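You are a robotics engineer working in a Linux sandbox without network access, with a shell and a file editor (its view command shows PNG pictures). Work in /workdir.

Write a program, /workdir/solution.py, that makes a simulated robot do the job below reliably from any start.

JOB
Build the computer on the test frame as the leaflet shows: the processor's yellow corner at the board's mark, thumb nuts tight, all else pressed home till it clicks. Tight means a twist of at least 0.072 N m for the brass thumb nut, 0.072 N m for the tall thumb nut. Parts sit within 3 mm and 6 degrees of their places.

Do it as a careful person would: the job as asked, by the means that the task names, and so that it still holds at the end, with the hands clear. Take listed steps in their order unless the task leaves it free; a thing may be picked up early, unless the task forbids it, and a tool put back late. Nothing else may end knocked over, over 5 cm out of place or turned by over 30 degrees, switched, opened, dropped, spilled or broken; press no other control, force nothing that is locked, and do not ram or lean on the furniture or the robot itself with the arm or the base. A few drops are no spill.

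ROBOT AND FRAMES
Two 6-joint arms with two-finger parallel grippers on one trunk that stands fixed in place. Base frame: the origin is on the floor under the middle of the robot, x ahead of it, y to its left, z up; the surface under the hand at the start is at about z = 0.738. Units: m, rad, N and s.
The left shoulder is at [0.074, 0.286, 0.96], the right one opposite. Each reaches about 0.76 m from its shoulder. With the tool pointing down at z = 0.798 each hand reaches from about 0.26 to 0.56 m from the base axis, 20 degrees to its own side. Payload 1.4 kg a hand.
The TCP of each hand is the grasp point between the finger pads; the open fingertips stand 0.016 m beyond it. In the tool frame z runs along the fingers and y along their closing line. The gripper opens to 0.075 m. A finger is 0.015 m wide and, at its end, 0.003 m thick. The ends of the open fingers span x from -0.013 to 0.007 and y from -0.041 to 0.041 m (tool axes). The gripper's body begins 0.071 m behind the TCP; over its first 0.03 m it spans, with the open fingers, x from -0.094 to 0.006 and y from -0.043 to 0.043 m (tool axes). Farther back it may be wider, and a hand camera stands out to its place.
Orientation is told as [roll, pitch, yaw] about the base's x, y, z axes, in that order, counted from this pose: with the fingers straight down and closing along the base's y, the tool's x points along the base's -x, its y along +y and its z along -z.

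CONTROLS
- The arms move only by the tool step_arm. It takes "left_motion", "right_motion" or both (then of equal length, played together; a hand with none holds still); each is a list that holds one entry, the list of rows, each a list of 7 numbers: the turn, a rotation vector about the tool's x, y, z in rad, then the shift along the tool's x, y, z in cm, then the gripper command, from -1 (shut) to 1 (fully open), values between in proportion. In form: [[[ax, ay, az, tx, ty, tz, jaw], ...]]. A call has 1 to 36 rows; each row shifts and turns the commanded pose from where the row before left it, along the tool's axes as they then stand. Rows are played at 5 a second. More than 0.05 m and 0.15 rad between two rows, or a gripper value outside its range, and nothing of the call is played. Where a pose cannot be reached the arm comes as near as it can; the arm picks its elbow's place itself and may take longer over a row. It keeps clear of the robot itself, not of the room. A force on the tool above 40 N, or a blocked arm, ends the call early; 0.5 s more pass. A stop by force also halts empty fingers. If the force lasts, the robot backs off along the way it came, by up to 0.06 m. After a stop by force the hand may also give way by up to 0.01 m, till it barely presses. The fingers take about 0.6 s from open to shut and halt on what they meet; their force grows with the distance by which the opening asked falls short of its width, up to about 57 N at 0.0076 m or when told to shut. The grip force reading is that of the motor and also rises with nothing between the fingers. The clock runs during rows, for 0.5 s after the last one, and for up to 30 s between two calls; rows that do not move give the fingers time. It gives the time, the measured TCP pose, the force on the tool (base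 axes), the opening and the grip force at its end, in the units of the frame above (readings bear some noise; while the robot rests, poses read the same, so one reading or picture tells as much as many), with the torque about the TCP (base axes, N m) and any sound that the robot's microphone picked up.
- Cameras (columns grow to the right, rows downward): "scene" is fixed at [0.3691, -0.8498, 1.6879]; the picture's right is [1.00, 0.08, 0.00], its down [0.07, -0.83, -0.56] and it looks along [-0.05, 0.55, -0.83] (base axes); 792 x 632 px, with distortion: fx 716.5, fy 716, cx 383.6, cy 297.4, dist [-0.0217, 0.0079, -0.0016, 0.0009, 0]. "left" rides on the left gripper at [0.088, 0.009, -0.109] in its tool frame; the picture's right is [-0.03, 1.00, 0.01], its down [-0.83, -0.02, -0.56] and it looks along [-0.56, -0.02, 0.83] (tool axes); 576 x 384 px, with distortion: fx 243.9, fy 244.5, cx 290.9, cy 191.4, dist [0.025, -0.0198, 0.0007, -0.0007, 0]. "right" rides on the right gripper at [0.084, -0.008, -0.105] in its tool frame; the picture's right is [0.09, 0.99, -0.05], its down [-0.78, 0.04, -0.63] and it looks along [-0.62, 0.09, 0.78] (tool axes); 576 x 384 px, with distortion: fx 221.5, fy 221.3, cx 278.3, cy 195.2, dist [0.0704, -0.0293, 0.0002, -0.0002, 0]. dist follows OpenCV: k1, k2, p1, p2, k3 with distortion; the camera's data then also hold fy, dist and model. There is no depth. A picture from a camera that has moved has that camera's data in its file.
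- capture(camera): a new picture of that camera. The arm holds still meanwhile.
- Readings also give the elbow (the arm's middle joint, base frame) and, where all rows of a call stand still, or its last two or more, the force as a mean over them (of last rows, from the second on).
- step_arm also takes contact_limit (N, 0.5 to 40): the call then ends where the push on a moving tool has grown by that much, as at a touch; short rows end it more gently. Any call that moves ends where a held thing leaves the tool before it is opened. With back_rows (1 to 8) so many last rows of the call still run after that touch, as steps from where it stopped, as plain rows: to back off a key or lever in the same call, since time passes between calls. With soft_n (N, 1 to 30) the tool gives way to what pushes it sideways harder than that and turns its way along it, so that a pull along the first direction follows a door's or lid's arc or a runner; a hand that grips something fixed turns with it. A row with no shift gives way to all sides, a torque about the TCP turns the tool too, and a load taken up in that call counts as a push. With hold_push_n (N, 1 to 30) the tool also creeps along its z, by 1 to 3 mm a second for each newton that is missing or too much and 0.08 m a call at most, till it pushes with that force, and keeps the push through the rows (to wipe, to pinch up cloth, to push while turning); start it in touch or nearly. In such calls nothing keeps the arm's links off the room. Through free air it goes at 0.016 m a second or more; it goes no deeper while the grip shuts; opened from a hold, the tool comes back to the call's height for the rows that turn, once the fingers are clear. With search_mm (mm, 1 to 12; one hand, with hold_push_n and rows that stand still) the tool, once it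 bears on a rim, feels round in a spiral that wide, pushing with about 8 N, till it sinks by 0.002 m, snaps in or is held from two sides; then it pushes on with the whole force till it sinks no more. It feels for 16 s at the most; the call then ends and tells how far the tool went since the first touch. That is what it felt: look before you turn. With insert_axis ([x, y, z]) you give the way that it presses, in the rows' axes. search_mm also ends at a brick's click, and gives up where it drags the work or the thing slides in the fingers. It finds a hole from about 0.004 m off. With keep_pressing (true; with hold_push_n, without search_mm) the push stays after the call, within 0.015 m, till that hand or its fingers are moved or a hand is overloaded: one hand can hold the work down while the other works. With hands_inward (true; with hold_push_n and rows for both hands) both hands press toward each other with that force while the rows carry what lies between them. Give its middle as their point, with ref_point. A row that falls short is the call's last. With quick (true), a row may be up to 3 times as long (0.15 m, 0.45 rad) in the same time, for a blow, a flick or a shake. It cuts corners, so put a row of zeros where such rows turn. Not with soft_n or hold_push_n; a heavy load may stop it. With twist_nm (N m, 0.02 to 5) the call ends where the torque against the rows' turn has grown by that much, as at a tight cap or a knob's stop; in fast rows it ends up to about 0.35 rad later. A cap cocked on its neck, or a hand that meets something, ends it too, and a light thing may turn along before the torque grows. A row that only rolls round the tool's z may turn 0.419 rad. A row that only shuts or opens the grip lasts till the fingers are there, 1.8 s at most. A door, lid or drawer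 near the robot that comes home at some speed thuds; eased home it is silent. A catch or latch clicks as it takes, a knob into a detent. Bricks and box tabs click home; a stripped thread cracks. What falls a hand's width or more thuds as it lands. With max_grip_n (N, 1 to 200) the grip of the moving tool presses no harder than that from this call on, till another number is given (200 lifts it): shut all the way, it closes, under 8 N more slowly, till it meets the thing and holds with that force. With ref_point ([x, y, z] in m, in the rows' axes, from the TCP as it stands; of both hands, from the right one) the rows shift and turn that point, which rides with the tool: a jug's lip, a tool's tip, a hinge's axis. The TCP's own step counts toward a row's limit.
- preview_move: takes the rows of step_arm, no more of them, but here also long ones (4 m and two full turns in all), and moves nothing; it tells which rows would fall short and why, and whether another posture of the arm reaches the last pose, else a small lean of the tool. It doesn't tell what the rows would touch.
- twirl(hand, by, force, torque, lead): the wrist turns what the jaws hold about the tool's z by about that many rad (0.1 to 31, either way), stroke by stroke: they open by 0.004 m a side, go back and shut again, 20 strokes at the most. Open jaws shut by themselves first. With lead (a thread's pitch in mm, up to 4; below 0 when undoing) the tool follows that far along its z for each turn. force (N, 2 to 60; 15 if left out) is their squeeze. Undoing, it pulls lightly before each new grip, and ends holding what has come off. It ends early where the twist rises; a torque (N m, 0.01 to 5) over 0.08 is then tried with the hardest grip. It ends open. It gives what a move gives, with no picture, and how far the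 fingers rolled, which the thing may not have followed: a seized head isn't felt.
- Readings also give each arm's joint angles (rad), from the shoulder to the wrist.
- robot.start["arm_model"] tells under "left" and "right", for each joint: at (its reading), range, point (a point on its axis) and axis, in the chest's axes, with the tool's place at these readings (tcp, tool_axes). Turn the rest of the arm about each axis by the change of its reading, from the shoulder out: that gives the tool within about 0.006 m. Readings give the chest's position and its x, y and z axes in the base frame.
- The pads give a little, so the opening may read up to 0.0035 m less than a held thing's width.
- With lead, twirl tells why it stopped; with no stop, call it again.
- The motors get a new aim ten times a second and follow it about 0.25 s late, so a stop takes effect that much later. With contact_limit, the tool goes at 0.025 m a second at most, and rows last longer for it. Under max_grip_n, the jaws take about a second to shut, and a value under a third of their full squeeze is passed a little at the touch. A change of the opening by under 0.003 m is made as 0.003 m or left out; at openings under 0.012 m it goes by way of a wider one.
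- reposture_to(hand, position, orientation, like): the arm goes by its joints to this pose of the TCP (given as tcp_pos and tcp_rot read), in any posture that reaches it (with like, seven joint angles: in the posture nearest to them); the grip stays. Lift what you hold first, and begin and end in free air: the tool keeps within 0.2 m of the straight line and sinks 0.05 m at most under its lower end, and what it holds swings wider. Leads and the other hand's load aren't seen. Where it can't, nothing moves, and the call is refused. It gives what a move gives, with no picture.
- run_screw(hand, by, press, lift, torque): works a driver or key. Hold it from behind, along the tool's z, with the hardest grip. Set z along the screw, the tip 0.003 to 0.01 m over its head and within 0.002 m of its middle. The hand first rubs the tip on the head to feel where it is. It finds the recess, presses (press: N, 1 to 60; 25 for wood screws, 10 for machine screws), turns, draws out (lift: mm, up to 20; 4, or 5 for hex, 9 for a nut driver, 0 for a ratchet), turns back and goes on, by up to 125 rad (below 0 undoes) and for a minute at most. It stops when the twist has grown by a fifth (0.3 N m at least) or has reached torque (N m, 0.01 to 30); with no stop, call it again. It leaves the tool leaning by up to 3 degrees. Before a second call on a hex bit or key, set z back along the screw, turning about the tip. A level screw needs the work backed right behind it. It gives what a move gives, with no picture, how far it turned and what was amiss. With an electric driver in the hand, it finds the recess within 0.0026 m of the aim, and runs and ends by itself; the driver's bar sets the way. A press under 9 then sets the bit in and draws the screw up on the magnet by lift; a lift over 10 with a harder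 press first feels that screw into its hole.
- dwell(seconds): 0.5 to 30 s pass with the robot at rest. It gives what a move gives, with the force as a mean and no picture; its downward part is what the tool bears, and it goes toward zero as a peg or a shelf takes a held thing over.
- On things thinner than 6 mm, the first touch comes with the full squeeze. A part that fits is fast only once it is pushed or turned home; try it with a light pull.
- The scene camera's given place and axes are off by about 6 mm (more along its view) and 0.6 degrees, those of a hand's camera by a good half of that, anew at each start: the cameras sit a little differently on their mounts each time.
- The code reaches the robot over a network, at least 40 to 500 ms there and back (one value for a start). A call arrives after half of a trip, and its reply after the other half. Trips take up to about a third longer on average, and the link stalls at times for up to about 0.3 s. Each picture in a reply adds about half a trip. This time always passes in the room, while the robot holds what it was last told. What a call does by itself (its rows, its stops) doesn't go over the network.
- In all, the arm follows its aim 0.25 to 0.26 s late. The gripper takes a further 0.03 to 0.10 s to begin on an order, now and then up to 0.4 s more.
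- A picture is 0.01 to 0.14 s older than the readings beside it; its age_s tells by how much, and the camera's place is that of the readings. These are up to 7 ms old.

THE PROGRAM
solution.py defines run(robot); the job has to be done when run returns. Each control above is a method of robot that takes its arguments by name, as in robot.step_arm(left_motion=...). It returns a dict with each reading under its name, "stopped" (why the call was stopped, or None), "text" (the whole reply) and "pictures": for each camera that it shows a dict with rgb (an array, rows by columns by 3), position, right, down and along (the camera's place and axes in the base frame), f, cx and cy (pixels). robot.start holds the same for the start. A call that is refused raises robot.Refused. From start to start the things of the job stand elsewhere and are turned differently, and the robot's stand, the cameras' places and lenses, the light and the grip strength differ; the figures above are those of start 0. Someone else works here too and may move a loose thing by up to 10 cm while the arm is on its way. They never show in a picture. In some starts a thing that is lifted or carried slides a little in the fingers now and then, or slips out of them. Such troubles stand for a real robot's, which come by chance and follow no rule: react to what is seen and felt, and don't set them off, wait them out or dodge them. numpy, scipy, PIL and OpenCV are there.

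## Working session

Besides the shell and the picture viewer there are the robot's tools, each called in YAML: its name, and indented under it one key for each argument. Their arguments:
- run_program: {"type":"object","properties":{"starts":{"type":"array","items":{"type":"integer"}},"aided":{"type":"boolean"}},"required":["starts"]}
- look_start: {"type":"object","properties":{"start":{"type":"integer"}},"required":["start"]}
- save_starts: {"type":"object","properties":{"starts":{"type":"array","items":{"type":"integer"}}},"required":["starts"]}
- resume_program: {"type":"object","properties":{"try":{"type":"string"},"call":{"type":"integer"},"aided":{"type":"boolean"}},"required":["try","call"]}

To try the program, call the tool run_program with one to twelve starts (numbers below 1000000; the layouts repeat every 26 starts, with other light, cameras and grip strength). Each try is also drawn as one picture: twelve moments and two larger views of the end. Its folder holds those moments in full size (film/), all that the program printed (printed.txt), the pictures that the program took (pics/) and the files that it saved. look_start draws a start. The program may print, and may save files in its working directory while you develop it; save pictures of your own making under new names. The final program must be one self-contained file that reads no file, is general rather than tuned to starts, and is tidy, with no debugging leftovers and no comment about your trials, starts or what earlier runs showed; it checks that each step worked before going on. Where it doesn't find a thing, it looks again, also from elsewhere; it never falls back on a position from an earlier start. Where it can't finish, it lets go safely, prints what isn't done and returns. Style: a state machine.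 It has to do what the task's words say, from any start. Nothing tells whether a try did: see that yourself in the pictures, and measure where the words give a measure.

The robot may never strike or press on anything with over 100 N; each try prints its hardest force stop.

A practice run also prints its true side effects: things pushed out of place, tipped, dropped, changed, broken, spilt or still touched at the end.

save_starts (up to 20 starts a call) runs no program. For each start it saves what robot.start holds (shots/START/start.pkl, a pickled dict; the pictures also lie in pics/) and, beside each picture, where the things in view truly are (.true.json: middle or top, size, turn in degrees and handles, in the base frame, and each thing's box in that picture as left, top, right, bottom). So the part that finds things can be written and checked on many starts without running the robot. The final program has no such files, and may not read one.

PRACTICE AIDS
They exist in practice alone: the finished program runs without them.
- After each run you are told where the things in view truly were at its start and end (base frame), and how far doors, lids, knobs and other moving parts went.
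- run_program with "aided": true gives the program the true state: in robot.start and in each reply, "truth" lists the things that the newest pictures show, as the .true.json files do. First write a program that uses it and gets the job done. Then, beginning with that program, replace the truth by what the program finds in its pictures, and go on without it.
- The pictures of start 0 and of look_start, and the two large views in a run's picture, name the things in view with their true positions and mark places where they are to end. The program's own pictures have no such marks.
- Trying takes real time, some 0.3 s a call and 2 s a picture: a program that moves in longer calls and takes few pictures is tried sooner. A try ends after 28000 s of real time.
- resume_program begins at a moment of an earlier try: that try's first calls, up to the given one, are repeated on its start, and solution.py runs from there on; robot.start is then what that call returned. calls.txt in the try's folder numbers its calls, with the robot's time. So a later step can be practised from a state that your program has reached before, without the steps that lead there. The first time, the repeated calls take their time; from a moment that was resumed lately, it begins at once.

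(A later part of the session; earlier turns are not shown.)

```bash
cd /workdir && cat src/l_handling.py | head -420
```

```text
# ---------------------------------------------------------------------------------------------
# Taking, passing on and setting down
# ---------------------------------------------------------------------------------------------

FINGERTIP = np.array([(-6.5, 0, END), (6.5, 0, END)]) * MM


class Moved(Setback):
    """A part lies otherwise than the plan assumed."""


def inspect(world, arm, *things):
    """Refine the poses of things from one new picture. Tells whether the last of them was seen."""
    view = world.look(arm)
    return [world.track(view, thing) for thing in things][-1]


def landmarks(world, point, but):
    """The larger things that lie near a point."""
    near = [thing for thing in world.known([but]) if thing.parent is world.table and thing.kind is not CARRIER
            and thing.shape.radius > 0.025 and norm(thing.middle - point) < 0.16 + thing.shape.radius]
    return sorted(near, key=lambda thing: norm(thing.middle - point) - thing.shape.radius)[:3]


def observe(world, point, distance, earlier=(), steepness=0.85, thing=None):
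    """Bring the camera of an empty hand to bear on a point, from another direction than the earlier ones."""
    def preference(directions):
        return 4 * abs(directions[:, 2] + steepness) + sum(2 * np.exp(-norm(directions - old) ** 2 / 0.15) for old in earlier)

    options = [(*vantage(world, arm, point, distance, preference, thing), arm) for arm in world.arms if not world.held_by(arm)]
    _, T, arm = min(options, key=lambda option: option[0])
    if T is None:
        raise Setback("no place to look from")
    with arm.venturing(T):
        go(world, arm, T)
    return arm


def witnesses(world, thing):
    """Bring the other hand's camera to bear on a held part, across the view of the hand that holds it, if it can be done."""
    def preference(directions):
        return 3 * abs(directions[:, 2] + 0.5) + 4 * (directions @ own_view) ** 2

    point, other = thing.T[:3, 3], world.other(thing.parent)
    own_view = unit(point - thing.parent.camera().T[:3, 3])
    cost, T = vantage(world, other, point, 0.14 + 0.6 * thing.shape.radius, preference, thing)
    trace('witness', cost)  #DBG
    if cost > 7:
        return []
    try:
        travel(world, other, T)
    except Setback:
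        withdraw(world, other)
        return []
    return [other]


def reassess(world, thing):
    """Find out anew, with both cameras, how a part sits in the fingers. Tells whether that worked."""
    helpers = witnesses(world, thing)
    thing.doubt(1 + 2 * len(helpers))
    seen = [inspect(world, eye, thing) for eye in [*helpers, thing.parent]]
    return seen[0] is not False and any(seen)


def look_round(world, point, distance, count, earlier=()):
    """Pictures of a place from several new directions."""
    views = []
    for _ in range(count):
        directions = [unit(point - view.arm.camera().T[:3, 3]) for view in [*earlier, *views]]
        views.append(world.look(observe(world, point, distance, directions)))
        for thing in landmarks(world, point, None):
            world.track(views[-1], thing)
    return views


def glances(world, thing, distance, count, steepness=0.65):
    """Look at a thing from one direction after another. Yields whether it was seen."""
    directions = []
    for _ in range(count):
        arm = observe(world, thing.middle, distance, directions, steepness, thing)
        directions.append(unit(thing.middle - arm.camera().T[:3, 3]))
        yield inspect(world, arm, *thing.chain())


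def shows(world, thing, distance):
    """Whether a thing is seen where it is believed to be."""
    return any(glances(world, thing, distance, 3, 0.85))


def make_sure_of(world, thing):
    """Look at a thing until it is clear that it is there, and which way round it lies."""
    looks = glances(world, thing, 0.12 + thing.shape.radius, 3)
    seen = [next(looks) for _ in range(3) if thing.certainty < 100 or thing.denied]
    if False in seen and True not in seen:
        raise Setback(f"the {thing.kind.name} is not where it was thought to be")


def level_roll(thing):
    """Give a round part that lies on its side axes of which one is level."""
    x, y, z = thing.T[2, :3]
    if len(thing.kind.turns) > 4 and abs(z) < 0.7 and not isinstance(thing.parent, Arm):
        thing.relabel(turn(2, np.arctan2(y, x)))


def holding(arm, thing):
    """Whether the jaws stand as they should on a part. If they miss a thin edge, they hold the narrower cover well enough."""
    slack = 9 if thing.kind in (PROCESSOR, MEMORY) and thing.grasp.width > 0.03 else 4.5
    return -slack * MM < arm.opening - thing.grasp.width * thing.world.size < 2.5 * MM


def close_on(world, arm, thing, grasp):
    """Shut the jaws, which square and centre the part between them."""
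    arm.relax()
    arm.grip(0, thing.kind.squeeze)
    thing.grasp = grasp
    if not holding(arm, thing):
        arm.grip(0, thing.kind.squeeze)
    if not holding(arm, thing):
        raise Setback(f"the jaws stopped at {arm.opening / MM:.1f} mm on the {thing.kind.name}")
    closing = arm.T[:3, 1]
    along = unit(np.cross(closing, UP if thing.parent is not world.other(arm) else arm.T[:3, 2]))
    jaws = pose(np.c_[along, closing, np.cross(along, closing)], apply(arm.T, grasp.bite[None])[0])
    thing.attach(arm, covariance=thing.play(jaws, (1.5, 0.7 + thing.wobble / 2, 3), (0.5, 2, 0.3)))
    thing.wobble = thing.kind.wobble
    arm.weight, arm.load_middle = thing.kind.weight, apply(thing.pose.T, thing.shape.middle[None])[0]
    square, thing.looks = thing.pose.placed() @ grasp.tool(world.size) @ shift(grasp.bite), 0
    world.belief.update(square.J[::2], -to_twist(square.T)[::2], np.diag(np.array([0.015, 0.015, 0.4 * MM]) ** -2))


def advance(world, arm, thing, aim, retreat):
    """Bring the open jaws round a part, looking on the way. retreat(T, distance) gives the line of approach."""
    for distance in (0.02, 0):
        hand = aim()
        if arm.room(hand) < 0.012:
            raise Moved(f"the {thing.kind.name} is out of this grasp's reach")
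        arm.line(retreat(hand, distance), 0.008)
        arm.settle(retreat(hand, distance), 1.2, 2.5, 3)
        inspect(world, arm, *thing.chain())
        if astray(hand, aim()) > 0.5:
            arm.line(retreat(hand, STAND_OFF), 0.008)
            raise Moved(f"the {thing.kind.name} lies otherwise than was thought")
    arm.settle(arm.unswung(aim(), aim()[:3, 3]), 1, 0.7, 4)


def check_hold(world, thing, *helpers):
    seen = [inspect(world, eye, thing) for eye in (thing.parent, *helpers)]
    if not holding(thing.parent, thing) or False in seen and True not in seen:
        raise Setback(f"the {thing.kind.name} does not sit in the fingers as it should")


def seize(world, thing, leg):
    """Take hold of a part where it lies. For a thin one the fingertips go right down to the table."""
    def aim():
        return raised(thing.T, -plunge) @ leg.turned @ leg.grasp.tool(world.size) @ leg.misfit

    def roomy(opening):
        return beside.gap(np.array([planned, backed_off(planned, 0.02)]), hand_balls(arm, opening)).min() > 0.003

    plunge = min(0.7 + 0.5 * sum(thing.failures.values()), 1.5) * MM * (thing.kind is PROCESSOR)
    arm, planned, least = leg.arm, aim(), gape(world, leg.grasp, norm(to_twist(leg.misfit)[:3]))
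    beside = Clutter(-np.inf, Clutter.around(world).groups, world.chart)
    arm.jaws = next(filter(roomy, np.minimum(least + np.array([0.008, 0.004]), FULL_OPENING)), least)
    go(world, arm, backed_off(planned, 0.045))
    if inspect(world, arm, *landmarks(world, thing.middle, thing), thing) is False:
        raise Setback(f"the {thing.kind.name} is not where it was")
    level_roll(thing)
    change = to_twist(inverse(planned) @ aim())
    if norm(change[:3]) > 0.12 or norm(change[3:]) > 0.008:
        raise Moved(f"the {thing.kind.name} lies otherwise than was thought")
    advance(world, arm, thing, aim, backed_off)
    if apply(aim(), FINGERTIP)[:, 2].min() < world.level + 0.5 * MM:
        bear_down(arm, aim(), aim()[:3, 3], 2)
    tool = leg.grasp.tool(world.size)
    thing.relabel(leg.turned @ tool @ leg.misfit @ inverse(tool))
    close_on(world, arm, thing, leg.grasp)
    inspect(world, arm, thing)


def work_loose(world, thing, holder):
    """Rock a held part out of its slot, and see that its holder does not come up with it."""
    def slot_height():
        view, eye = world.look(arm), arm.camera().T
        fit = max((search(view, holder.shape, inverse(eye) @ T, holder.freedom() + spread(0.7, 1.5), world.bodies(view, [holder]))
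                   for T in (holder.T, thing.T @ inverse(slot))), key=lambda fit: fit.quality)
        trace('loose', fit.quality * 100, (eye @ fit.pose @ slot - start)[2, 3] * 1e3, (thing.T - start)[2, 3] * 1e3)  #DBG
        return (eye @ fit.pose @ slot if fit.quality > 0.4 else start)[2, 3]

    arm, start, steps = thing.parent, thing.T, np.arange(1, 25)
    slot = inverse(holder.T) @ start
    at_rest = slot_height()
    for swing in (3, 5, 7):
        rocking = shift(np.outer(steps, 0.5 * MM * UP)) @ start @ turn(0, swing * DEG * np.sin(steps * np.pi / 3))
        arm.follow(arm.nearest(rocking @ inverse(thing.pose.T)), free=False)
        if slot_height() - at_rest < 0.003 + 0.35 * (thing.T - start)[2, 3]:
            return
        arm.line(start @ inverse(thing.pose.T), 0.002, free=False)
    let_go(world, thing, holder)
    raise Setback(f"the {thing.kind.name} sticks in the {holder.kind.name}")


def take(world, thing, leg):
    """Pick a part up."""
    arm, holder = leg.arm, thing.parent
    seize(world, thing, leg)
    if holder in world.of_kind(TRAY):
        work_loose(world, thing, holder)
    arm.line(lifted(arm, arm.T, arm.T[2, 3] + 0.03), 0.006)
    check_hold(world, thing)
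    trace('held', (apply(inverse(thing.pose.T), leg.grasp.bite[None])[0] - leg.grasp.point * world.size) @ thing.T[:3, :3].T * 1e3, 'c%.0f' % thing.certainty)  #DBG


def let_go(world, thing, support):
    """Open the jaws and draw the hand back."""
    arm = thing.parent
    arm.relax()
    thing.attach(support, covariance=thing.play(shift(thing.middle), *((1.5, 1) if support is world.table else (2.5, (1, 1, 3)))))
    if support is world.table and angle_from_up(thing.T[:3, 2]) < 0.2:
        lying = thing.pose.placed()
        world.belief.update(lying.J[:2], np.array([-lying.T[2, 1], lying.T[2, 0]]), np.eye(2) / (thing.kind.wobble * DEG) ** 2)
    arm.grip(gape(world, thing.grasp))
    arm.follow([*straight(arm.T, backed_off(arm.T, 0.012), 0.005), backed_off(arm.T, 0.024), backed_off(arm.T)])


def slide(world, thing, leg):
    """Slide a thing along the table, with all that it carries."""
    arm, way = leg.arm, 0 * UP
    seize(world, thing, leg)
    arm.weight, thing.home = 0.0, thing.T if thing.home is None else thing.home
    try:
        for pull in np.arange(0, 5.1, 0.5):
            arm.haul(leg.station @ inverse(thing.pose.T), way * pull * thing.kind.weight - UP)
            rest = (leg.station - thing.T)[:3, 3] * (1, 1, 0)
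            if norm(rest) < 0.005 or rest @ way < 0:
                break
            way = unit(rest)
    except Setback:
        thing.attach(world.table)
        raise
    let_go(world, thing, world.table)
    thing.doubt(1)
    if not inspect(world, arm, thing):
        raise Setback(f"the {thing.kind.name} did not slide as it should")


def drag(world, thing, leg):
    """Draw a part along the table with the shut fingertips."""
    arm, middle, move = leg.arm, thing.middle, (leg.station - thing.T)[:3, 3]
    arm.jaws = 0.001
    go(world, arm, raised(leg.touch, 0.025))
    if inspect(world, arm, *landmarks(world, middle, thing), thing) is False:
        raise Setback(f"the {thing.kind.name} is not where it was")
    hand = arm.nearest(shift(thing.middle - middle) @ leg.touch)
    arm.line(raised(hand, 0.007), 0.006)
    arm.settle(raised(hand, 0.007), 2, 3, 3)
    arm.line(hand, 0.002, free=False)
    bear_down(arm, hand, apply(hand, END * MM * UP[None])[0], 4)
    trace('down', (arm.T - hand)[:3, 3] * 1e3, arm.reply[arm.hand + "_force"])  #DBG
    arm.haul(shift(move) @ raised(hand, (arm.T - hand)[2, 3]), (2 + thing.kind.weight) * (unit(move) - 2 * UP))
    trace('drawn', (arm.T - hand)[:3, 3] * 1e3, arm.reply[arm.hand + "_force"])  #DBG
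    arm.relax()
    thing.lose()
    thing.hint = shift(0.7 * move) @ thing.hint
    arm.line(raised(arm.T, 0.03), 0.008)


def withdraw(world, arm):
    """After a mishap: note if a part has been dropped, and back off from all that is close."""
    thing = world.held_by(arm)
    arm.grip(arm.jaws, arm.squeeze)
    if thing and arm.opening < 0.5 * MM:
        thing.lose()
    if not world.held_by(arm) and not arm.jaws and arm.opening > 0.5 * MM:
        arm.grip(arm.opening + 0.01)
    clutter, balls = Clutter.around(world, arm), load_balls(world, arm)
    if clutter.gap(arm.T, balls) < 0.02:
        ways = [] if world.held_by(arm) else [arm.T, backed_off(arm.T), arm.T @ shift((0, 0, -0.05))]
        ways += list(shift(0.04 * yaws(8)[:, :3, 0]) @ arm.T) if arm.T[2, 3] > world.level + 0.11 else []
        ways = np.array([*ways, lifted(arm, arm.T, arm.T[2, 3] + 0.035)])
        barred = (arm.room(ways) < 0) + sum(norm(arm.angles(ways) - q) < 0.03 for q in arm.balked)
        if not barred.all():
            way = ways[np.argmax(clutter.gap(ways, balls, 0.05) - barred)]
            with arm.venturing(way):
                arm.line(way, 0.008, free=False)
    if arm.stopped:
        arm.resync()


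def withdraw_both(world):
    """An empty hand backs off first. One that cannot may be hemmed in by the other."""
    for arm in sorted(world.arms, key=lambda arm: bool(world.held_by(arm))):
        try:
            withdraw(world, arm)
        except (Setback, arm.robot.Refused):
            withdraw(world, world.other(arm))
            park(world, world.other(arm))
            withdraw(world, arm)


def discard(world, thing):
    """Lay a part on a free bit of table, as flat as may be, however it sits in the fingers."""
    arm, spots = thing.parent, free_spots(world, thing)
    hands = np.array([*turn(1, np.pi - np.array([0, 0.35, 0.7])), *thing.kind.rests @ inverse(thing.pose.T)])
    hands = (yaws(12)[:, None] @ hands).reshape(-1, 4, 4)
    balls, middles = load_balls(world, arm), apply(hands @ thing.pose.T, thing.shape.middle[None])[:, 0]
    heights = middles[:, 2] - (apply(hands, balls[:, :3])[..., 2] - balls[:, 3]).min(1)
    hands = (shift(spots)[:, None] @ shift(np.outer(heights - 0.008, UP) - middles) @ hands).reshape(-1, 4, 4)
    costs = 300 * np.tile(heights, len(spots)) + norm(arm.angles(hands) - arm.q)
    usable = np.flatnonzero(np.minimum(arm.room(hands), arm.room(raised(hands, 0.04))) > 0.05)
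    usable = usable[Clutter.around(world, but=[thing]).gap(raised(hands[usable], 0.01), balls) > 0.008]
    if not len(usable):
        raise Setback(f"no room to lay the {thing.kind.name} down")
    hand = hands[usable[costs[usable].argmin()]]
    go(world, arm, raised(hand, 0.04))
    arm.line(hand, 0.005, free=False)
    thing.lose()
    arm.grip(arm.opening + 0.015)
    arm.line(backed_off(hand, 0.05), 0.008)


def carry(world, thing, T):
    """Bring a held part to a pose."""
    arm, hand = thing.parent, T @ inverse(thing.pose.T)
    if arm.room(hand) < 0.008:
        raise Moved(f"the {thing.kind.name} cannot be brought there as it sits in the fingers")
    go(world, arm, hand)


def set_down(world, thing, station):
    arm = thing.parent
    carry(world, thing, raised(station, 0.022))
    inspect(world, arm, *landmarks(world, thing.middle, thing), thing)
    hand = station @ inverse(thing.pose.T)
    arm.line(raised(hand, 0.005), 0.008)
    arm.settle(raised(hand, 0.005), 1.5, 3, 2)
    arm.line(raised(hand, -0.001), 0.002, free=False)
    push(thing, station, 2.5)
    let_go(world, thing, world.table)
    if not inspect(world, arm, thing):
        raise Setback(f"the {thing.kind.name} did not stay where it was set down")


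def hand_over(world, thing, leg):
    """Pass a part to the other hand."""
    def aim():
        return thing.T @ leg.taker.tool(world.size)

    def retreat(T, distance):
        return T @ shift((0, 0, -distance))

    giver, taker = leg.arm, world.other(leg.arm)
    carry(world, thing, leg.meeting)
    sure = inspect(world, giver, thing) and thing.kind is not MEMORY and not thing.failures
    if not holding(giver, thing) or not (sure or reassess(world, thing)):
        raise Setback(f"the {thing.kind.name} does not sit in the fingers as it should")
    taker.jaws = gape(world, leg.taker) + 0.004
    travel(world, taker, retreat(aim(), ARMS_LENGTH))
    if not inspect(world, taker, thing):
        raise Setback(f"the {taker.hand} hand does not see the {thing.kind.name}")
    taker.line(retreat(aim(), 0.04))
    inspect(world, taker, thing)
    advance(world, taker, thing, aim, retreat)
    close_on(world, taker, thing, leg.taker)
    giver.grip(gape(world, leg.grasp) + 0.004)
    giver.follow([*straight(giver.T, retreat(giver.T, 0.02), 0.007), retreat(giver.T, 0.04), retreat(giver.T, ARMS_LENGTH)])
    check_hold(world, thing, giver)


# ---------------------------------------------------------------------------------------------
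# Fitting, pressing and tightening
# ---------------------------------------------------------------------------------------------

PECKS = np.array([turn(2, 2.4 * k)[:3, 0] * 0.45 * MM * max(k - 5, 0) ** 0.5 * bool(k % 5) for k in range(28)])
TIGHT, LEAST_TURNS, MOST_TURNS = 0.11, 7, 11
SWEEP_PACE = np.array([0.04, 0.05, 0.07, 0.07, 0.08, 0.23])  # rad a row at which each joint still keeps the jaws on a nut


class Seat:
    """Where a part belongs, on another thing."""

    def __init__(self, world, kind, base, place):
        self.world, self.kind, self.base, self.place = world, kind, world.of_kind(base)[0], place
        self.part, self.way, self.done, self.setbacks = None, UPRIGHT, False, 0
        self.presses, self.wound, self.tight = 0, 0.0, False

    def placed(self):
        return self.base.placed() @ self.world.sized(self.place) @ self.way

    @property
    def T(self):
        return self.placed().T

    def marks(self):
        """The things by which the seat is located. The first carries the others."""
        return list(dict.fromkeys(self.base.chain() + self.world.of_kind(FRAME)))

    def bears(self, nut):
        """Whether a nut stands on the stud, where it may have caught the thread."""
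        return norm((apply(inverse(self.T), nut.middle[None])[0] - nut.shape.middle) / (4, 4, 7)) < MM

    def inspect(self, arm, *part):
        """Refine the poses of the marks, and of a part by them, from one new picture. Tells whether the part was seen."""
        view = self.world.look(arm)
        shown = [self.world.track(view, mark) for mark in self.marks()]
        if False in shown and True not in shown:
            logged(self.world, arm, self.marks())  #DBG
            raise Setback(f"the {self.marks()[0].kind.name} does not show where it was")
        seen = any(self.world.track(view, one) for one in part)
        logged(self.world, arm, [*self.marks(), *part])  #DBG
        return seen


def bear_down(arm, hand, point, force):
    """With the hand straight above or below a pose, push down at a point until it sinks no more."""
    for _ in range(5):
        height = arm.T[2, 3]
        arm.exert(raised(hand, height - hand[2, 3]), -force * UP, point)
        if arm.T[2, 3] > height - 0.4 * MM:
```

```bash
cd /workdir && sed -n 420,700p src/l_handling.py
```

```text
        if arm.T[2, 3] > height - 0.4 * MM:
            return


def push(thing, T, force):
    bear_down(thing.parent, T @ inverse(thing.pose.T), T[:3, 3], force)


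def peck(arm, hand, point):
    """Lift the hand a little, bring it down at a pose, and push lightly."""
    if arm.T[2, 3] < hand[2, 3] - 0.002:
        arm.line(raised(arm.T, hand[2, 3] + 0.003 - arm.T[2, 3]), 0.003, free=False)
    hand = arm.unswung(hand, point)
    way = [*arm.nodded(arm.T, [max(hand[2, 3] + 0.004 - arm.T[2, 3], 0)]), *arm.nodded(hand, np.array([5, 5, 3, 1, -0.5, -2]) * MM)]
    arm.exert(way[-1], -1.5 * UP, point, way)
    bear_down(arm, hand, point, 4)


def overhang(thing):
    """How far the fingertips reach below a held part."""
    return -apply(inverse(thing.pose.T), FINGERTIP)[:, 2].min()


def insert(world, thing, seat):
    """Guide a held part into its seat, feeling round for it if it lands on the rim, and press it home.

    A long part that its hand's camera sees end on is first held up for the other hand to look at, and feels round
    with its far end, which the fingers hide."""
    def aim(height, offset=0.0, swing=0.0):
        return shift(offset + height * UP) @ seat.T @ turn(2, swing) @ inverse(thing.pose.T)

    def sight():
        for eye in [*helpers, arm]:
            if eye is not arm:
                eye.unforeseen.loosen(np.eye(6) * 0.006 ** 2)
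            view = world.look(eye)
            *shown, seen = [world.track(view, one) for one in [*seat.marks(), thing]]
            logged(world, eye, [*seat.marks(), thing])  #DBG
            if eye is not arm and not seen:
                helpers.clear()
        if False in shown and True not in shown:
            raise Setback(f"the {seat.marks()[0].kind.name} does not show where it was")
        if not holding(arm, thing) or arm.room(np.array([aim(0), aim(mouth + 0.003)])).min() < 0.008:
            raise Setback(f"the {thing.kind.name} has slid too far in the fingers")
        return (thing.T - seat.T)[:3, 3]

    arm, mouth, drift = thing.parent, thing.kind.mouth * world.size, np.zeros(3)
    helpers, hover = [], mouth + 0.005 + 0.02 * thing.shape.radius
    if thing.kind is MEMORY and thing.grasp.lean > 0.3:
        go(world, arm, lifted(arm, aim(0), aim(0.07)[2, 3]))
        helpers += witnesses(world, thing)
        thing.doubt(0.2 * len(helpers))
        sight()
        helpers.clear()
    carry(world, thing, raised(seat.T, mouth + 0.016))
    sight()
    arm.line(aim(hover), 0.002)
    arm.settle(aim(hover), 3, 4, 3)
    sight()
    away = unit((seat.T - arm.camera().T)[:3, 3] * (1, 1, 0))
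    for count, spot in enumerate(PECKS + 0.8 * np.outer(PECKS @ away, away)):
        swing = np.cross(away, spot)[2] / thing.shape.radius * (thing.kind is MEMORY)
        peck(arm, aim(mouth, spot + drift, swing), seat.T[:3, 3])
        helpers += witnesses(world, thing) if count in (2, 13) and not helpers else []
        if count % 7 == 6 and helpers:
            thing.doubt(0.5)
        miss = sight()
        trace('peck', *spot[:2] * 1e3, to_twist(inverse(seat.T) @ thing.T) * 1e3)  #DBG
        if thing.kind is MEMORY and miss[2] > mouth + 1.5 * MM:
            push(thing, thing.T, 10)
            miss = sight()
        if count and miss[2] < -5 * MM and not clicked(arm):
            raise Setback(f"the {thing.kind.name} cannot be where it seems to be")
        if count > 3 and miss[2] > mouth + 0.01:
            raise Setback(f"something keeps the {thing.kind.name} far above its seat")
        entered = miss[2] < mouth - 1.2 * MM and norm(miss[:2]) < 2.5 * MM
        if thing.kind.clicks and (entered or count % 3 == 2 and norm(miss[:2]) < 0.8 * MM) and norm(thing.grasp.point[:2]) < 0.03:
            seat.part = thing  # if the arm is stopped now, the part is left where it is
            arm.grip(0)
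            if press(arm, arm.T, seat.T[:3, 3]) or entered and not thing.kind.handed:
                return
            seat.part = None
            miss = sight()
        if clicked(arm) or (miss[2] < max(mouth - 2.5 * MM, 1.3 * MM) and norm(miss[:2]) < 2.5 * MM):
            return
        if (miss[2] < overhang(thing) + 1 * MM or thing.kind in (PROCESSOR, GUARD) and count > 2) and norm(miss[:2]) < 0.75 * MM:
            return
        if norm((miss - spot)[:2]) > 3.5 * MM:
            arm.line(raised(arm.T, 0.01), 0.004, free=False)
            arm.settle(aim(hover), 2, 4, 3)
        drift = np.clip(drift + 0.4 * (spot - miss) * (1, 1, 0), -2 * MM, 2 * MM)
    raise Setback(f"the {thing.kind.name} does not go into its seat")


def clicked(arm):
    return "snap" in arm.heard or "click" in arm.heard


def press(arm, hand, point):
    """With the hand about a pose, press down on a point, harder and harder. Tells whether it clicked."""
    start = arm.T[2, 3]
    for force in np.unique(np.minimum((9, 15, 20, 24, 27, 30, 33), arm.strength(hand, point))):
        if clicked(arm) or norm(arm.reply[arm.hand + "_force"]) > 35 or arm.T[2, 3] < min(start, hand[2, 3]) - 0.005:
            break
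        bear_down(arm, hand, point, force)
        trace('press', force, (arm.T - hand)[:3, 3] * 1e3, arm.reply[arm.hand + "_force"])  #DBG
    bear_down(arm, hand, point, 2)
    return clicked(arm)


def rub(arm, hand, T):
    """Work a part at T off any guide on which it has caught, with the fingertips going to and fro on it."""
    bear_down(arm, hand, T[:3, 3], 4)
    hand = raised(hand, (arm.T - hand)[2, 3])
    for axis, (place, pull) in itertools.product((0, 1, 0), ((3, 2), (-3, -2), (0, 1))):
        arm.haul(shift(place * MM * T[:3, axis]) @ hand, pull * T[:3, axis] - 4 * UP)
        trace('rub', (arm.T - hand)[:3, 3] @ T[:3, :3] * 1e3)  #DBG
    arm.relax()


def press_home(world, thing, seat):
    """Press on the middle of a part that stands in the mouth of its seat, with the fingertips or with the jaws shut on
    it. Returns the arm that did it."""
    def aim():
        return thing.T @ leg.turned @ leg.grasp.tool(world.size)

    grips = Grips(world, thing, thing.kind.presses)
    costs, ways = grips.at(thing.T)
    for a, g in np.argwhere(np.isfinite(costs) & thing.kind.clicks):
        costs[a, g] += 0.4 * max(30 - world.arms[a].strength(thing.T @ ways[a, g] @ grips.tools[g], thing.middle), 0)
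    if not np.isfinite(costs.min()):
        raise Setback(f"no fingertip reaches the top of the {thing.kind.name}")
    a, g = np.unravel_index(costs.argmin(), costs.shape)
    arm, leg = world.arms[a], Leg(world.arms[a], grips.grasps[g], ways[a, g])
    trace('presser', 'LR'[a], leg.grasp.lean / DEG, leg.grasp.width * 1e3, costs.min())  #DBG
    arm.jaws = 0.001
    thing.failures[arm.hand, leg.grasp] += 1
    if leg.grasp.width:
        seize(world, thing, leg)
        arm.grip(0)
        if not press(arm, arm.T, thing.middle):
            upright = min(seat.T @ thing.kind.turns, key=lambda T: astray(thing.T, T))
            rub(arm, arm.nearest(upright @ inverse(thing.pose.T)), upright)
            press(arm, arm.T, thing.middle)
        let_go(world, thing, seat.base)
        return arm
    go(world, arm, raised(aim(), 0.022))
    inspect(world, arm, *thing.chain())
    arm.line(raised(aim(), 0.003), 0.006)
    arm.settle(raised(aim(), 0.003), 0.7, 1.5)
    arm.line(raised(aim(), -0.002), 0.0015, free=False)
    if thing.kind is PROCESSOR:
        rub(arm, aim(), thing.T)
    else:
        press(arm, aim(), apply(aim(), leg.grasp.bite[None])[0])
    arm.line(raised(aim(), 0.022), 0.008)
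    return arm


def sits(world, thing, seat, arm, height):
    """Whether a part is seen within some height over its seat: from where a hand is, or else from elsewhere."""
    directions = []
    for attempt in range(3):
        arm = observe(world, thing.middle, 0.16, directions, 0.65, thing) if attempt else arm
        directions.append(unit(thing.middle - arm.camera().T[:3, 3]))
        seen = seat.inspect(arm, thing)
        miss = min(to_twist(inverse(seat.T) @ thing.T @ thing.kind.turns), key=norm)
        trace('sits', miss * 1e3)  #DBG
        skew = norm(miss[:2 if thing.kind in NUTS else 3])
        if seen and norm(miss[3:5]) < 2.5 * MM and miss[5] < height and skew < 0.025 + max(MM, height - 2 * MM) / thing.shape.radius:
            return True
    return False


def stroke_for(world, nut, seat):
    """The arm and grasp that can turn a nut farthest at a time, and the angles that the stroke goes through."""
    grips, angles = Grips(world, nut), np.arange(360, -360, -10) * DEG
    hands = (raised(seat.T, 0.001) @ turn(2, angles[:36]))[:, None] @ grips.tools
    costs = np.tile(grips.by_clearance(hands, grips.by_reach(hands), grips.clutter), (2, 1, 1))
    best, best_merit = None, 0
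    for a, g in np.argwhere(np.isfinite(costs).sum(0) > 8):
        arm, grasp = world.arms[a], grips.grasps[g]
        jumps = abs(np.diff(arm.angles(np.tile(hands[:, g], (2, 1, 1))), axis=0, prepend=0)).max(1)
        good = (costs[:, a, g] < grasp.cost + grasp.lean ** 2 + 1.4) & (jumps < 0.35)
        camera_gaps = np.tile(grips.clutter.gap(hands[:, g], hand_balls(arm, 0)[-3:]), 2)
        for margin, favour in ((0.022, 1), (0.014, 0.5), (0, 0.2)):
            for run in np.split(np.arange(72), np.flatnonzero(~good | (camera_gaps < margin))):
                run = run[1:][:21]
                merit = (len(run) - 2) / (1 + costs[run, a, g].mean() + 3 * max(abs(grasp.lean) - 0.35, 0)) if len(run) > 4 else 0
                if favour * merit > best_merit:
                    best, best_merit = (arm, grasp, angles[run]), favour * merit
    return best


def twist_borne(arm, leads):
    """The twist about the upright that best explains how much more the commands lead the joints."""
    J = adjoint(pose(arm.T[:3, :3], -0.01 * arm.T[:3, 2])) @ jacobian(arm.hand, arm.q)
    likely = np.diag([0.1, 0.1, 1, 5, 5, 5]) ** 2
    return -(likely @ J @ np.linalg.solve(J.T @ likely @ J + np.diag(0.5 * arm.band(arm.q) * STIFFNESS) ** 2, leads * STIFFNESS))[2]


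def tighten(world, nut, seat, arm, grasp, angles):
    """Run a nut down its stud, stroke by stroke, until the pads slip on it. Tells whether it bears enough twist."""
    def hand(angle):
        return raised(seat.T, (1.5 if arm.jaws else -0.5) * MM) @ turn(2, angle) @ grasp.tool(world.size)

    def sweep(start, end):
        fine = np.linspace(start, end, 40)
        rows = np.r_[0, np.cumsum((abs(np.diff(arm.angles(hand(fine)), axis=0)) / SWEEP_PACE).max(1))]
        arm.follow(hand(np.interp(np.linspace(0, rows[-1], int(rows[-1]) + 2), rows, fine)), free=False, quick=True)

    def leads(opening):
        """Mean lead of the commands in small steps over one facet of the nut's head."""
        readings = []
        arm.grip(opening)
        for step in (9, 18, 27, 36):
            arm.follow([hand(trial - step * DEG)], free=False)
            readings.append(arm.lead())
        arm.grip(wide)
        sweep(trial - 36 * DEG, trial)
        return np.mean(readings, 0)

    first, last, trial, twist = angles[0], angles[-1], angles.mean() + 18 * DEG, 0.0
    arm.jaws = wide = gape(world, grasp)
    go(world, arm, backed_off(hand(first)))
    seat.inspect(arm, nut)
    advance(world, arm, seat.base, lambda: hand(first), backed_off)
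    nut.attach(seat.base, seat.placed() @ shift(UP * MM), spread(1, (0.5, 0.5, 1.5)))
    strokes = 0 if seat.wound and not seat.tight else 1
    while True:
        for _ in range(strokes):
            arm.grip(0)
            if arm.opening < 0.006:
                raise Setback(f"the jaws missed the {nut.kind.name}")
            seat.wound += (first - last) / (2 * np.pi)
            sweep(first, last)
            arm.grip(wide)
            sweep(last, first)
        if seat.wound > LEAST_TURNS or not strokes:
            sweep(first, trial)
            idle = leads(wide)
            twist = twist_borne(arm, leads(0) - idle)
            trace('twist %.1f %.3f' % (seat.wound, twist))  #DBG
            if twist > TIGHT or seat.wound > MOST_TURNS:
                break
            sweep(trial, first)
        seat.inspect(arm)
        arm.settle(hand(first), 1.5, 1.5, 2)
        strokes = round(4.5 / (first - last))
    arm.line(backed_off(arm.T), 0.008)
    return twist > TIGHT
```

```bash
cd /workdir && cat src/g_arm.py src/f_estimate.py src/e_kinematics.py
```

```text
# ---------------------------------------------------------------------------------------------
# One arm: where it truly is, and how to move it against its friction
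# ---------------------------------------------------------------------------------------------

FULL_OPENING = 0.075
ROW_SHIFT, ROW_TURN, ROWS_PER_CALL = 0.045, 0.135, 36
JOINT_SIGNS = {"left": np.array([-1, 1, 1, 1, 1, 1]), "right": np.array([1, 1, 1, 1, -1, -1])}
JOINT_ZEROS = np.array([0, 0, 1, 1, 1, 0]) * np.pi / 2
BIAS_LIMITS = np.array([4, 16, 18, 20, 15, 8]) * 1e-3
JOINT_LEAD, TOOL_LEAD = 0.45, 0.62  # rad by which a command may lead before the robot takes the arm for blocked
POSE_NOISE = (1.3, 0.16)  # of the tool's turn (rad) and place (m), for each radian of noise in the joint angles
GREY_PATCH = np.array([(6, y, z) for y in range(-30, 31, 2) for z in range(-85, -74, 2)]) * MM


class Setback(Exception):
    """A step did not work out and has to be tried again."""


def camera_pose(picture):
    u, _, v = np.linalg.svd(np.c_[picture["right"], picture["down"], picture["along"]])
    return pose(u @ v, picture["position"])


class Arm:
    """q holds the angles that the motors read. All poses passed in or out are true ones."""

    UNFORESEEN = np.array([1.6, 0.7, 0.8, 1.1, 1.0, 0.8]) * 1e-3

    def __init__(self, robot, hand, belief, trunk):
        self.robot, self.hand, self.trunk = robot, hand, trunk
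        self.base = UnknownPose(belief, inverse(trunk.T) @ shift(SHOULDER[hand]), spread((0.3, 0.3, 0.05), 2))
        self.mount = UnknownPose(belief, np.eye(4), spread(0.4, 4.0))
        self.offsets = Unknown(belief, np.zeros(6), [0.015, 0.015, 0.015, 0.035, 0.035, 0.035])
        self.sag = Unknown(belief, np.array([0, 0.8, 0.8, 5, 3, 0]) * 1e-3, np.array([0, 0.4, 0.5, 2, 3, 0]) * 1e-3)
        self.lash = Unknown(belief, np.array([2.8, 1.2, 0.1, 0.3, 0.8, 0.8]) * 1e-3, 0.5e-3)
        self.unforeseen = Unknown(belief, np.zeros(6), self.UNFORESEEN)
        self.side, self.bias, self.effort, self.band_gain = np.zeros(6), np.zeros(6), np.zeros(6), np.ones(6)
        self.q, self.heard, self.jaws, self.squeeze = None, "", FULL_OPENING, 200
        self.weight, self.load_middle, self.calls, self.synced, self.balked = 0.0, np.zeros(3), 0, 0, []
        self.take(robot.start)
        self.command, self.stopped = self.read_pose(), False
        picture = self.capture()
        self.mount.T = inverse(self.command) @ camera_pose(picture)
        view = View(picture, 1, None)
        grey = view.rgb[view.cells(view.project(apply(inverse(self.mount.T), GREY_PATCH)))].mean(0)
        self.tint = (grey / grey.mean()) ** 0.9
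        self.woods = [View(picture, self.tint, None).wood]

    def read_pose(self):
        axes = Rotation.from_euler("xyz", self.reply[self.hand + "_tcp_rot"]).as_matrix()
        return pose(axes, self.reply[self.hand + "_tcp_pos"]) @ DOWN

    def take(self, reply):
        """Note a reply. Its coarse joint angles are refined by its tool pose."""
        self.reply, self.opening = reply, reply[self.hand + "_opening"]
        self.heard += reply["text"]
        q = (np.delete(reply[self.hand + "_joint angles"], 2) - JOINT_ZEROS) * JOINT_SIGNS[self.hand]
        J, miss = jacobian(self.hand, q), to_twist(inverse(tool_pose(self.hand, q)) @ self.read_pose())
        q = q + J.T @ np.linalg.solve(J @ J.T + np.diag(np.repeat(POSE_NOISE, 3) ** 2), miss)
        if self.q is not None:
            moved = q - self.q
            self.side = np.clip(self.side + moved / 0.004, -1, 1)
            self.fade(np.exp(-abs(moved) / np.array([0.02, 0.15, 0.15, 0.15, 0.15, 0.15]) - 0.05))
        self.q = q

    def fade(self, kept):
        """Keep only these shares of the errors that belong to one posture."""
        self.unforeseen.value *= kept
        self.unforeseen.derive(kept[:, None] * self.unforeseen.J)
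        self.unforeseen.loosen(np.diag((1 - kept ** 2) * self.UNFORESEEN ** 2))

    def capture(self):
        reply = self.robot.capture(camera=self.hand)
        self.heard += reply["text"]
        return reply["pictures"][self.hand]

    def errors(self, q, side):
        """True angles less read ones."""
        load = gravity_torques(self.hand, q) - self.effort
        return self.offsets.value + self.sag.value * load - self.lash.value * side + self.unforeseen.value

    def footing(self):
        return self.trunk.placed() @ self.base.placed() @ shift(-SHOULDER[self.hand])

    def placed(self):
        true = self.q + self.errors(self.q, self.side)
        J = (self.offsets.J + (gravity_torques(self.hand, self.q) - self.effort)[:, None] * self.sag.J
             - self.side[:, None] * self.lash.J + self.unforeseen.J)
        return self.footing() @ Placed(tool_pose(self.hand, true), jacobian(self.hand, true) @ J)

    @property
    def T(self):
        return self.pose_at(self.q + self.errors(self.q, self.side))

    def camera(self):
        return self.placed() @ self.mount.placed()

    def pose_at(self, angles):
        return self.footing().T @ tool_pose(self.hand, angles)

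    def angles(self, T):
        return joints_for(self.hand, inverse(self.footing().T) @ T)[0]

    def room(self, T):
        """The room (rad) that is left to the arm's limits at pose(s) T."""
        q, room = joints_for(self.hand, inverse(self.footing().T) @ T)
        q = q - self.offsets.value
        return np.minimum(room, np.minimum(q - LOWEST, HIGHEST - q).min(-1))

    def nearest(self, T):
        """Pose(s) as close to T as the arm's limits allow."""
        return self.pose_at(np.clip(self.angles(T), LOWEST + self.offsets.value + 0.02, HIGHEST + self.offsets.value - 0.02))

    def unswung(self, T, point):
        """T tipped a little about a point, so that the first joint, which has much play, need not move."""
        def tipped(angle):
            return shift(point) @ from_twist(np.r_[angle * outward, 0, 0, 0]) @ shift(-point) @ T

        outward, swing = unit((point - SHOULDER[self.hand]) * (1, 1, 0)), self.angles(T)[0]
        angle = 0.01 * (self.angles(self.T)[0] - swing) / (self.angles(tipped(0.01))[0] - swing)
        return tipped(angle) if abs(angle) < 0.025 else T

    def nodded(self, T, heights):
        """T raised by the second joint alone, which leaves the others at rest."""
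        reach = norm((T[:3, 3] - SHOULDER[self.hand])[:2])
        return self.pose_at(self.angles(T) - np.outer(heights, np.eye(6)[1]) / reach)

    def band(self, q):
        """How far the command has to lead a joint to keep it sliding."""
        load = abs(gravity_torques(self.hand, q) - self.effort)
        return self.band_gain * (np.array([3.8, 2, 1, 6.5, 7, 6.5]) + np.array([0, 1.1, 1, 1, 1, 0]) * load) * 1e-3

    def efforts(self, T, force=0 * UP, lever=0 * UP):
        """Joint torques with which the tool at T bears its load, and pushes with a force at the end of a lever."""
        moment = np.cross(lever, force) + np.cross(T[:3, :3] @ self.load_middle, self.weight * UP)
        return jacobian(self.hand, self.angles(T)).T @ (np.array([moment, force + self.weight * UP]) @ T[:3, :3]).ravel()

    def strength(self, T, point):
        """How hard the tool at T can push down at a point."""
        lead, q = (self.efforts(T, -UP, point - T[:3, 3]) - self.efforts(T)) / STIFFNESS, self.angles(T) - self.offsets.value
        room = np.clip(np.where(lead > 0, HIGHEST - q, q - LOWEST) - 0.02, 0, JOINT_LEAD)
        return min(*room / np.maximum(abs(lead), 1e-6), TOOL_LEAD / norm(jacobian(self.hand, q)[:3] @ lead))

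    def lead(self):
        return joints_for(self.hand, self.command)[0] - self.q

    def send(self, commands, quick=False):
        """Play rows that take the commanded pose through these joint angles."""
        aims, last = [], joints_for(self.hand, self.command)[0]
        for q in np.clip(commands, LOWEST + 0.005, HIGHEST - 0.005):
            for count in itertools.count(1):
                poses = tool_pose(self.hand, np.linspace(last, q, count + 1))
                steps = to_twist(inverse(poses[:-1]) @ poses[1:])
                if norm(steps[:, :3]).max() < ROW_TURN * (3 if quick else 1) and norm(steps[:, 3:]).max() < ROW_SHIFT:
                    break
            aims += list(poses[1:])
            last = q
        for first in range(0, len(aims), ROWS_PER_CALL):
            rows = []
            for aim in aims[first:first + ROWS_PER_CALL]:
                step = to_twist(inverse(self.command) @ aim)
                step = np.r_[step[:3].round(3), step[3:].round(4)]
                self.command = self.command @ from_twist(step)
                rows.append([*step[:3].tolist(), *(step[3:] * 100).tolist(), 2 * self.jaws / FULL_OPENING - 1])
            self.calls += 1
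            self.take(self.robot.step_arm(**{self.hand + "_motion": [rows]}, max_grip_n=self.squeeze, quick=quick))
            if self.reply["stopped"] or "out of reach" in self.reply["text"]:
                why = self.reply["stopped"] or "out of reach"
                self.command, self.effort, self.stopped = tool_pose(self.hand, self.q), np.zeros(6), True
                raise Setback(f"the {self.hand} arm was stopped: {why}")

    @contextlib.contextmanager
    def venturing(self, T):
        """Remember a pose as one to avoid if the move to it fails."""
        self.balked.append(self.angles(T))
        yield
        self.balked.pop()

    def resync(self):
        """Make sure of the commanded pose after the robot has moved it by itself."""
        here = tool_pose(self.hand, self.q)
        self.take(self.robot.reposture_to(
            hand=self.hand, position=here[:3, 3].tolist(),
            orientation=Rotation.from_matrix((here @ DOWN)[:3, :3]).as_euler("xyz").tolist(),
            like=np.insert(self.q * JOINT_SIGNS[self.hand] + JOINT_ZEROS, 2, 0).tolist()))
        self.command, self.stopped = here, False

    def course(self, poses, force=0 * UP):
        """Commands that lead the joints through poses; the angles to be read at the end; and how far each joint will
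        have gone by then since it last turned back."""
        self.effort = self.efforts(self.T, force)
        last, side = self.q + self.errors(self.q, self.side), self.side
        strain = np.clip((self.lead() - self.bias - self.effort / STIFFNESS) / self.band(self.q), -1, 1)
        commands, travel = [], np.zeros(6)
        for T, true in zip(poses, self.angles(np.array(poses))):
            step, last, self.effort = true - last, true, self.efforts(T, force)
            travel = np.where(step * travel < 0, 0, travel) + step
            strain, side = (np.clip(state + step / 0.0015, -1, 1) for state in (strain, side))
            q = true - self.errors(true, side)
            strain[0] *= abs(travel[0]) > 0.0005
            commands.append(q + self.bias + self.band(q) * strain + self.effort / STIFFNESS)
        return commands, q, travel

    def follow(self, poses, free=True, quick=False):
        """Go through poses, one a row. In free air, learn from what is left of the way."""
        commands, q, travel = self.course(poses)
        self.send(commands, quick)
        if free:
            miss = np.clip(q - self.q, -0.02, 0.02) * (abs(travel) > 0.003)
            self.bias = np.clip(self.bias + 0.3 * miss, -BIAS_LIMITS, BIAS_LIMITS)
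            lagging = np.clip(miss * np.sign(travel) / self.band(q), -1, 1) * (abs(travel) > 0.01)
            self.band_gain = np.clip(self.band_gain + 0.05 * lagging, 0.5, 1.8)

    def line(self, T, step=0.015, free=True):
        self.follow(straight(self.T, T, step), free)

    def settle(self, T, aside, above, tries=6):
        """Correct until the tool rests at T, within so many millimetres."""
        for _ in range(tries):
            here = self.T
            miss = (here[:3, 3] - T[:3, 3]) / (aside, aside, above)
            if norm(miss) < MM and norm(to_twist(inverse(here) @ T)[:3]) < 0.012:
                return
            self.follow([T])

    def exert(self, T, force, point, before=()):
        """Push with a force at a point, about a pose that is reached through some others."""
        commands, true = self.course(before)[0] if len(before) else [], self.angles(T)
        self.effort = self.efforts(T, force, point - T[:3, 3])
        yielding = np.clip(3 * np.linalg.solve(jacobian(self.hand, true), np.r_[0, 0, 0, unit(force) @ T[:3, :3]]), -1, 1)
        self.send([*commands, true - self.errors(true, self.side) + self.bias + self.band(true) * yielding + self.effort / STIFFNESS])

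    def haul(self, T, force):
        """Go straight to T, pushing with a force all the way."""
        self.send(self.course(straight(self.T, T, 0.005), force)[0])

    def relax(self):
        """Take the strain out of the joints, so that a jolt does not move them."""
        self.effort = np.zeros(6)
        self.send([self.q + self.bias])

    def grip(self, opening, squeeze=200):
        self.jaws, self.squeeze = float(np.clip(opening, 0, FULL_OPENING)), squeeze
        self.weight *= not opening
        self.send([self.q + self.lead()])


# ---------------------------------------------------------------------------------------------
# One Kalman filter for all that is uncertain: the arms' errors, the cameras and the things
# ---------------------------------------------------------------------------------------------

def spread(degrees, millimetres):
    """Covariance of a twist."""
    return np.diag(np.r_[np.broadcast_to(degrees, 3) * DEG, np.broadcast_to(millimetres, 3) * MM] ** 2)


def play(T, axes, degrees, millimetres):
    """Covariance, in T's own axes, of a twist that has these spreads in other axes."""
    A = adjoint(inverse(T) @ axes)
    return A @ spread(degrees, millimetres) @ A.T


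class Placed:
    """A pose T together with J, the twist that it makes for a change of the filter's unknowns."""

    def __init__(self, T, J):
        self.T, self.J = T, J

    def __matmul__(self, other):
        if not isinstance(other, Placed):
            other = Placed(other, 0)
        return Placed(self.T @ other.T, adjoint(inverse(other.T)) @ self.J + other.J)

    def inverse(self):
        return Placed(inverse(self.T), -adjoint(self.T) @ self.J)


class Unknown:
    """Some numbers that the filter estimates."""

    def __init__(self, belief, value, sigma):
        self.belief, self.value = belief, np.array(value, float)
        self.rows = slice(belief.used, belief.used + len(value))
        self.J = np.eye(belief.SIZE)[self.rows]
        belief.used += len(value)
        belief.unknowns.append(self)
        self.loosen(np.diag(np.broadcast_to(sigma, len(value))) ** 2)

    def correct(self, change):
        self.value = self.value + change

    def loosen(self, covariance):
        self.belief.P[self.rows, self.rows] += covariance

    def derive(self, J):
        """From now on these numbers' errors are J times the errors of the present unknowns."""
        P = self.belief.P
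        P[self.rows] = J @ P
        P[:, self.rows] = P @ J.T


class UnknownPose(Unknown):
    def __init__(self, belief, T, covariance):
        super().__init__(belief, np.zeros(6), 0.0)
        self.T = T
        self.loosen(covariance)

    def correct(self, change):
        self.T = self.T @ from_twist(change)

    def placed(self):
        return Placed(self.T, self.J)

    def assign(self, placed, covariance):
        self.T = placed.T
        self.derive(placed.J)
        self.loosen(covariance)


class Belief:
    SIZE = 200

    def __init__(self):
        self.P = np.zeros((self.SIZE, self.SIZE))
        self.unknowns, self.used = [], 0

    def certain(self, T):
        return Placed(T, np.zeros((6, self.SIZE)))

    def covariance(self, J):
        return J @ self.P @ J.T

    def surprise(self, J, miss, information):
        """Squared distance, in spreads, of a measurement from what was expected."""
        return miss @ np.linalg.solve(np.eye(len(J)) + information @ self.covariance(J), information @ miss)

    def update(self, J, miss, information):
        gain = self.P @ J.T @ np.linalg.solve(np.eye(len(J)) + information @ self.covariance(J), information)
        self.P -= gain @ (J @ self.P)
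        self.P = (self.P + self.P.T) / 2
        self.correct(gain @ miss)

    def correct(self, change):
        for unknown in self.unknowns:
            unknown.correct(change[unknown.rows])

    def adjust(self, measure):
        """Weigh all that measure() yields together, so that the odd wrong one loses out. Returns the doubt left."""
        moved = np.zeros(self.SIZE)
        for tolerance in np.geomspace(5000, 20, 7):
            H, g = np.zeros_like(self.P), np.zeros(self.SIZE)
            for J, miss, information in measure():
                weighted = J.T @ information / (1 + miss @ information @ miss / tolerance) ** 2
                H, g = H + weighted @ J, g + weighted @ (miss + J @ moved)
            left = np.linalg.solve(np.eye(self.SIZE) + self.P @ H, self.P)
            self.correct(left @ g - moved)
            moved = left @ g
        return (left + left.T) / 2


def blunted(information, covariance):
    """The information that is left when a measurement has this further error."""
    return np.linalg.solve(np.eye(6) + information @ covariance, information)


# ---------------------------------------------------------------------------------------------
# Arm kinematics
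# ---------------------------------------------------------------------------------------------

SHOULDER = {"left": np.array([0.06, 0.3, 0.96]), "right": np.array([0.06, -0.3, 0.96])}
LINKS = [(0, 0, 0), (0.02, 0, 0), (0, 0, 0.264), (0.245, 0, 0.06), (0, 0, -0.074), (0, 0, 0)]
AXES = [2, 1, 1, 1, 0, 2]
DOWN = turn(1, np.pi)
WRIST_TO_TOOL = shift((-0.044, 0, -0.1663)) @ DOWN
LOWEST = np.array([-2.58, -1.536, -1.536, -3.107, -1.536, -2.059])
HIGHEST = np.array([2.58, 2.059, 1.483, -0.035, 1.536, 2.059])
STIFFNESS = np.array([80.0, 80.0, 80.0, 10.0, 10.0, 10.0])
LINK_MASSES = [(1, 1.47, (0, 0, 0.13)), (2, 0.98, (0.12, 0, 0.055)), (3, 0.47, (0, 0, -0.05)),
               (4, 0.4, (0, 0, 0)), (5, 0.75, (0, 0, -0.07))]


def link_poses(hand, q):
    """Poses of the six links and of the tool."""
    poses = [shift(SHOULDER[hand])]
    for k in range(6):
        poses.append(poses[-1] @ shift(LINKS[k]) @ turn(AXES[k], q[..., k]))
    return poses[1:] + [poses[-1] @ WRIST_TO_TOOL]


def tool_pose(hand, q):
    return link_poses(hand, q)[-1]


def joints_for(hand, T):
    """Joint angles for tool pose(s), and the room (rad) left to the nearest limit."""
    wrist = T @ inverse(WRIST_TO_TOOL)
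    x, y, z = np.moveaxis(wrist[..., :3, 3] - SHOULDER[hand], -1, 0)
    swing = np.arctan2(y, x)
    M = turn(2, -swing) @ wrist
    pitch = np.arctan2(M[..., 0, 2], M[..., 2, 2])
    out, up = np.hypot(x, y) - 0.02 + 0.074 * np.sin(pitch), z + 0.074 * np.cos(pitch)
    upper, fore = 0.264, np.hypot(0.245, 0.06)
    cosine = (out ** 2 + up ** 2 - upper ** 2 - fore ** 2) / (2 * upper * fore)
    bend = np.arccos(np.clip(cosine, -1, 1))
    lift = np.arctan2(out, up) - np.arctan2(fore * np.sin(bend), upper + fore * np.cos(bend))
    elbow = bend - np.arctan2(0.245, 0.06)
    q = np.stack([swing, lift, elbow, pitch - lift - elbow, np.arcsin(np.clip(-M[..., 1, 2], -1, 1)),
                  np.arctan2(M[..., 1, 0], M[..., 1, 1])], -1)
    return q, np.minimum(np.minimum(q - LOWEST, HIGHEST - q).min(-1), 0.65 * (0.989 - cosine))


def jacobian(hand, q):
    """Twist of the tool, in its own axes, for a turn of each joint."""
    poses = link_poses(hand, q)
    return np.stack([adjoint(inverse(poses[6]) @ poses[k])[:, AXES[k]] for k in range(6)], 1)


def gravity_torques(hand, q):
    poses = link_poses(hand, q)
    torques = np.zeros(6)
    for link, mass, middle in LINK_MASSES:
        place = poses[link][:3] @ (*middle, 1)
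        for k in range(1, link + 1):
            lever, axis = place - poses[k][:3, 3], poses[k][:3, AXES[k]]
            torques[k] += 9.81 * mass * (lever[0] * axis[1] - lever[1] * axis[0])
    return torques
```

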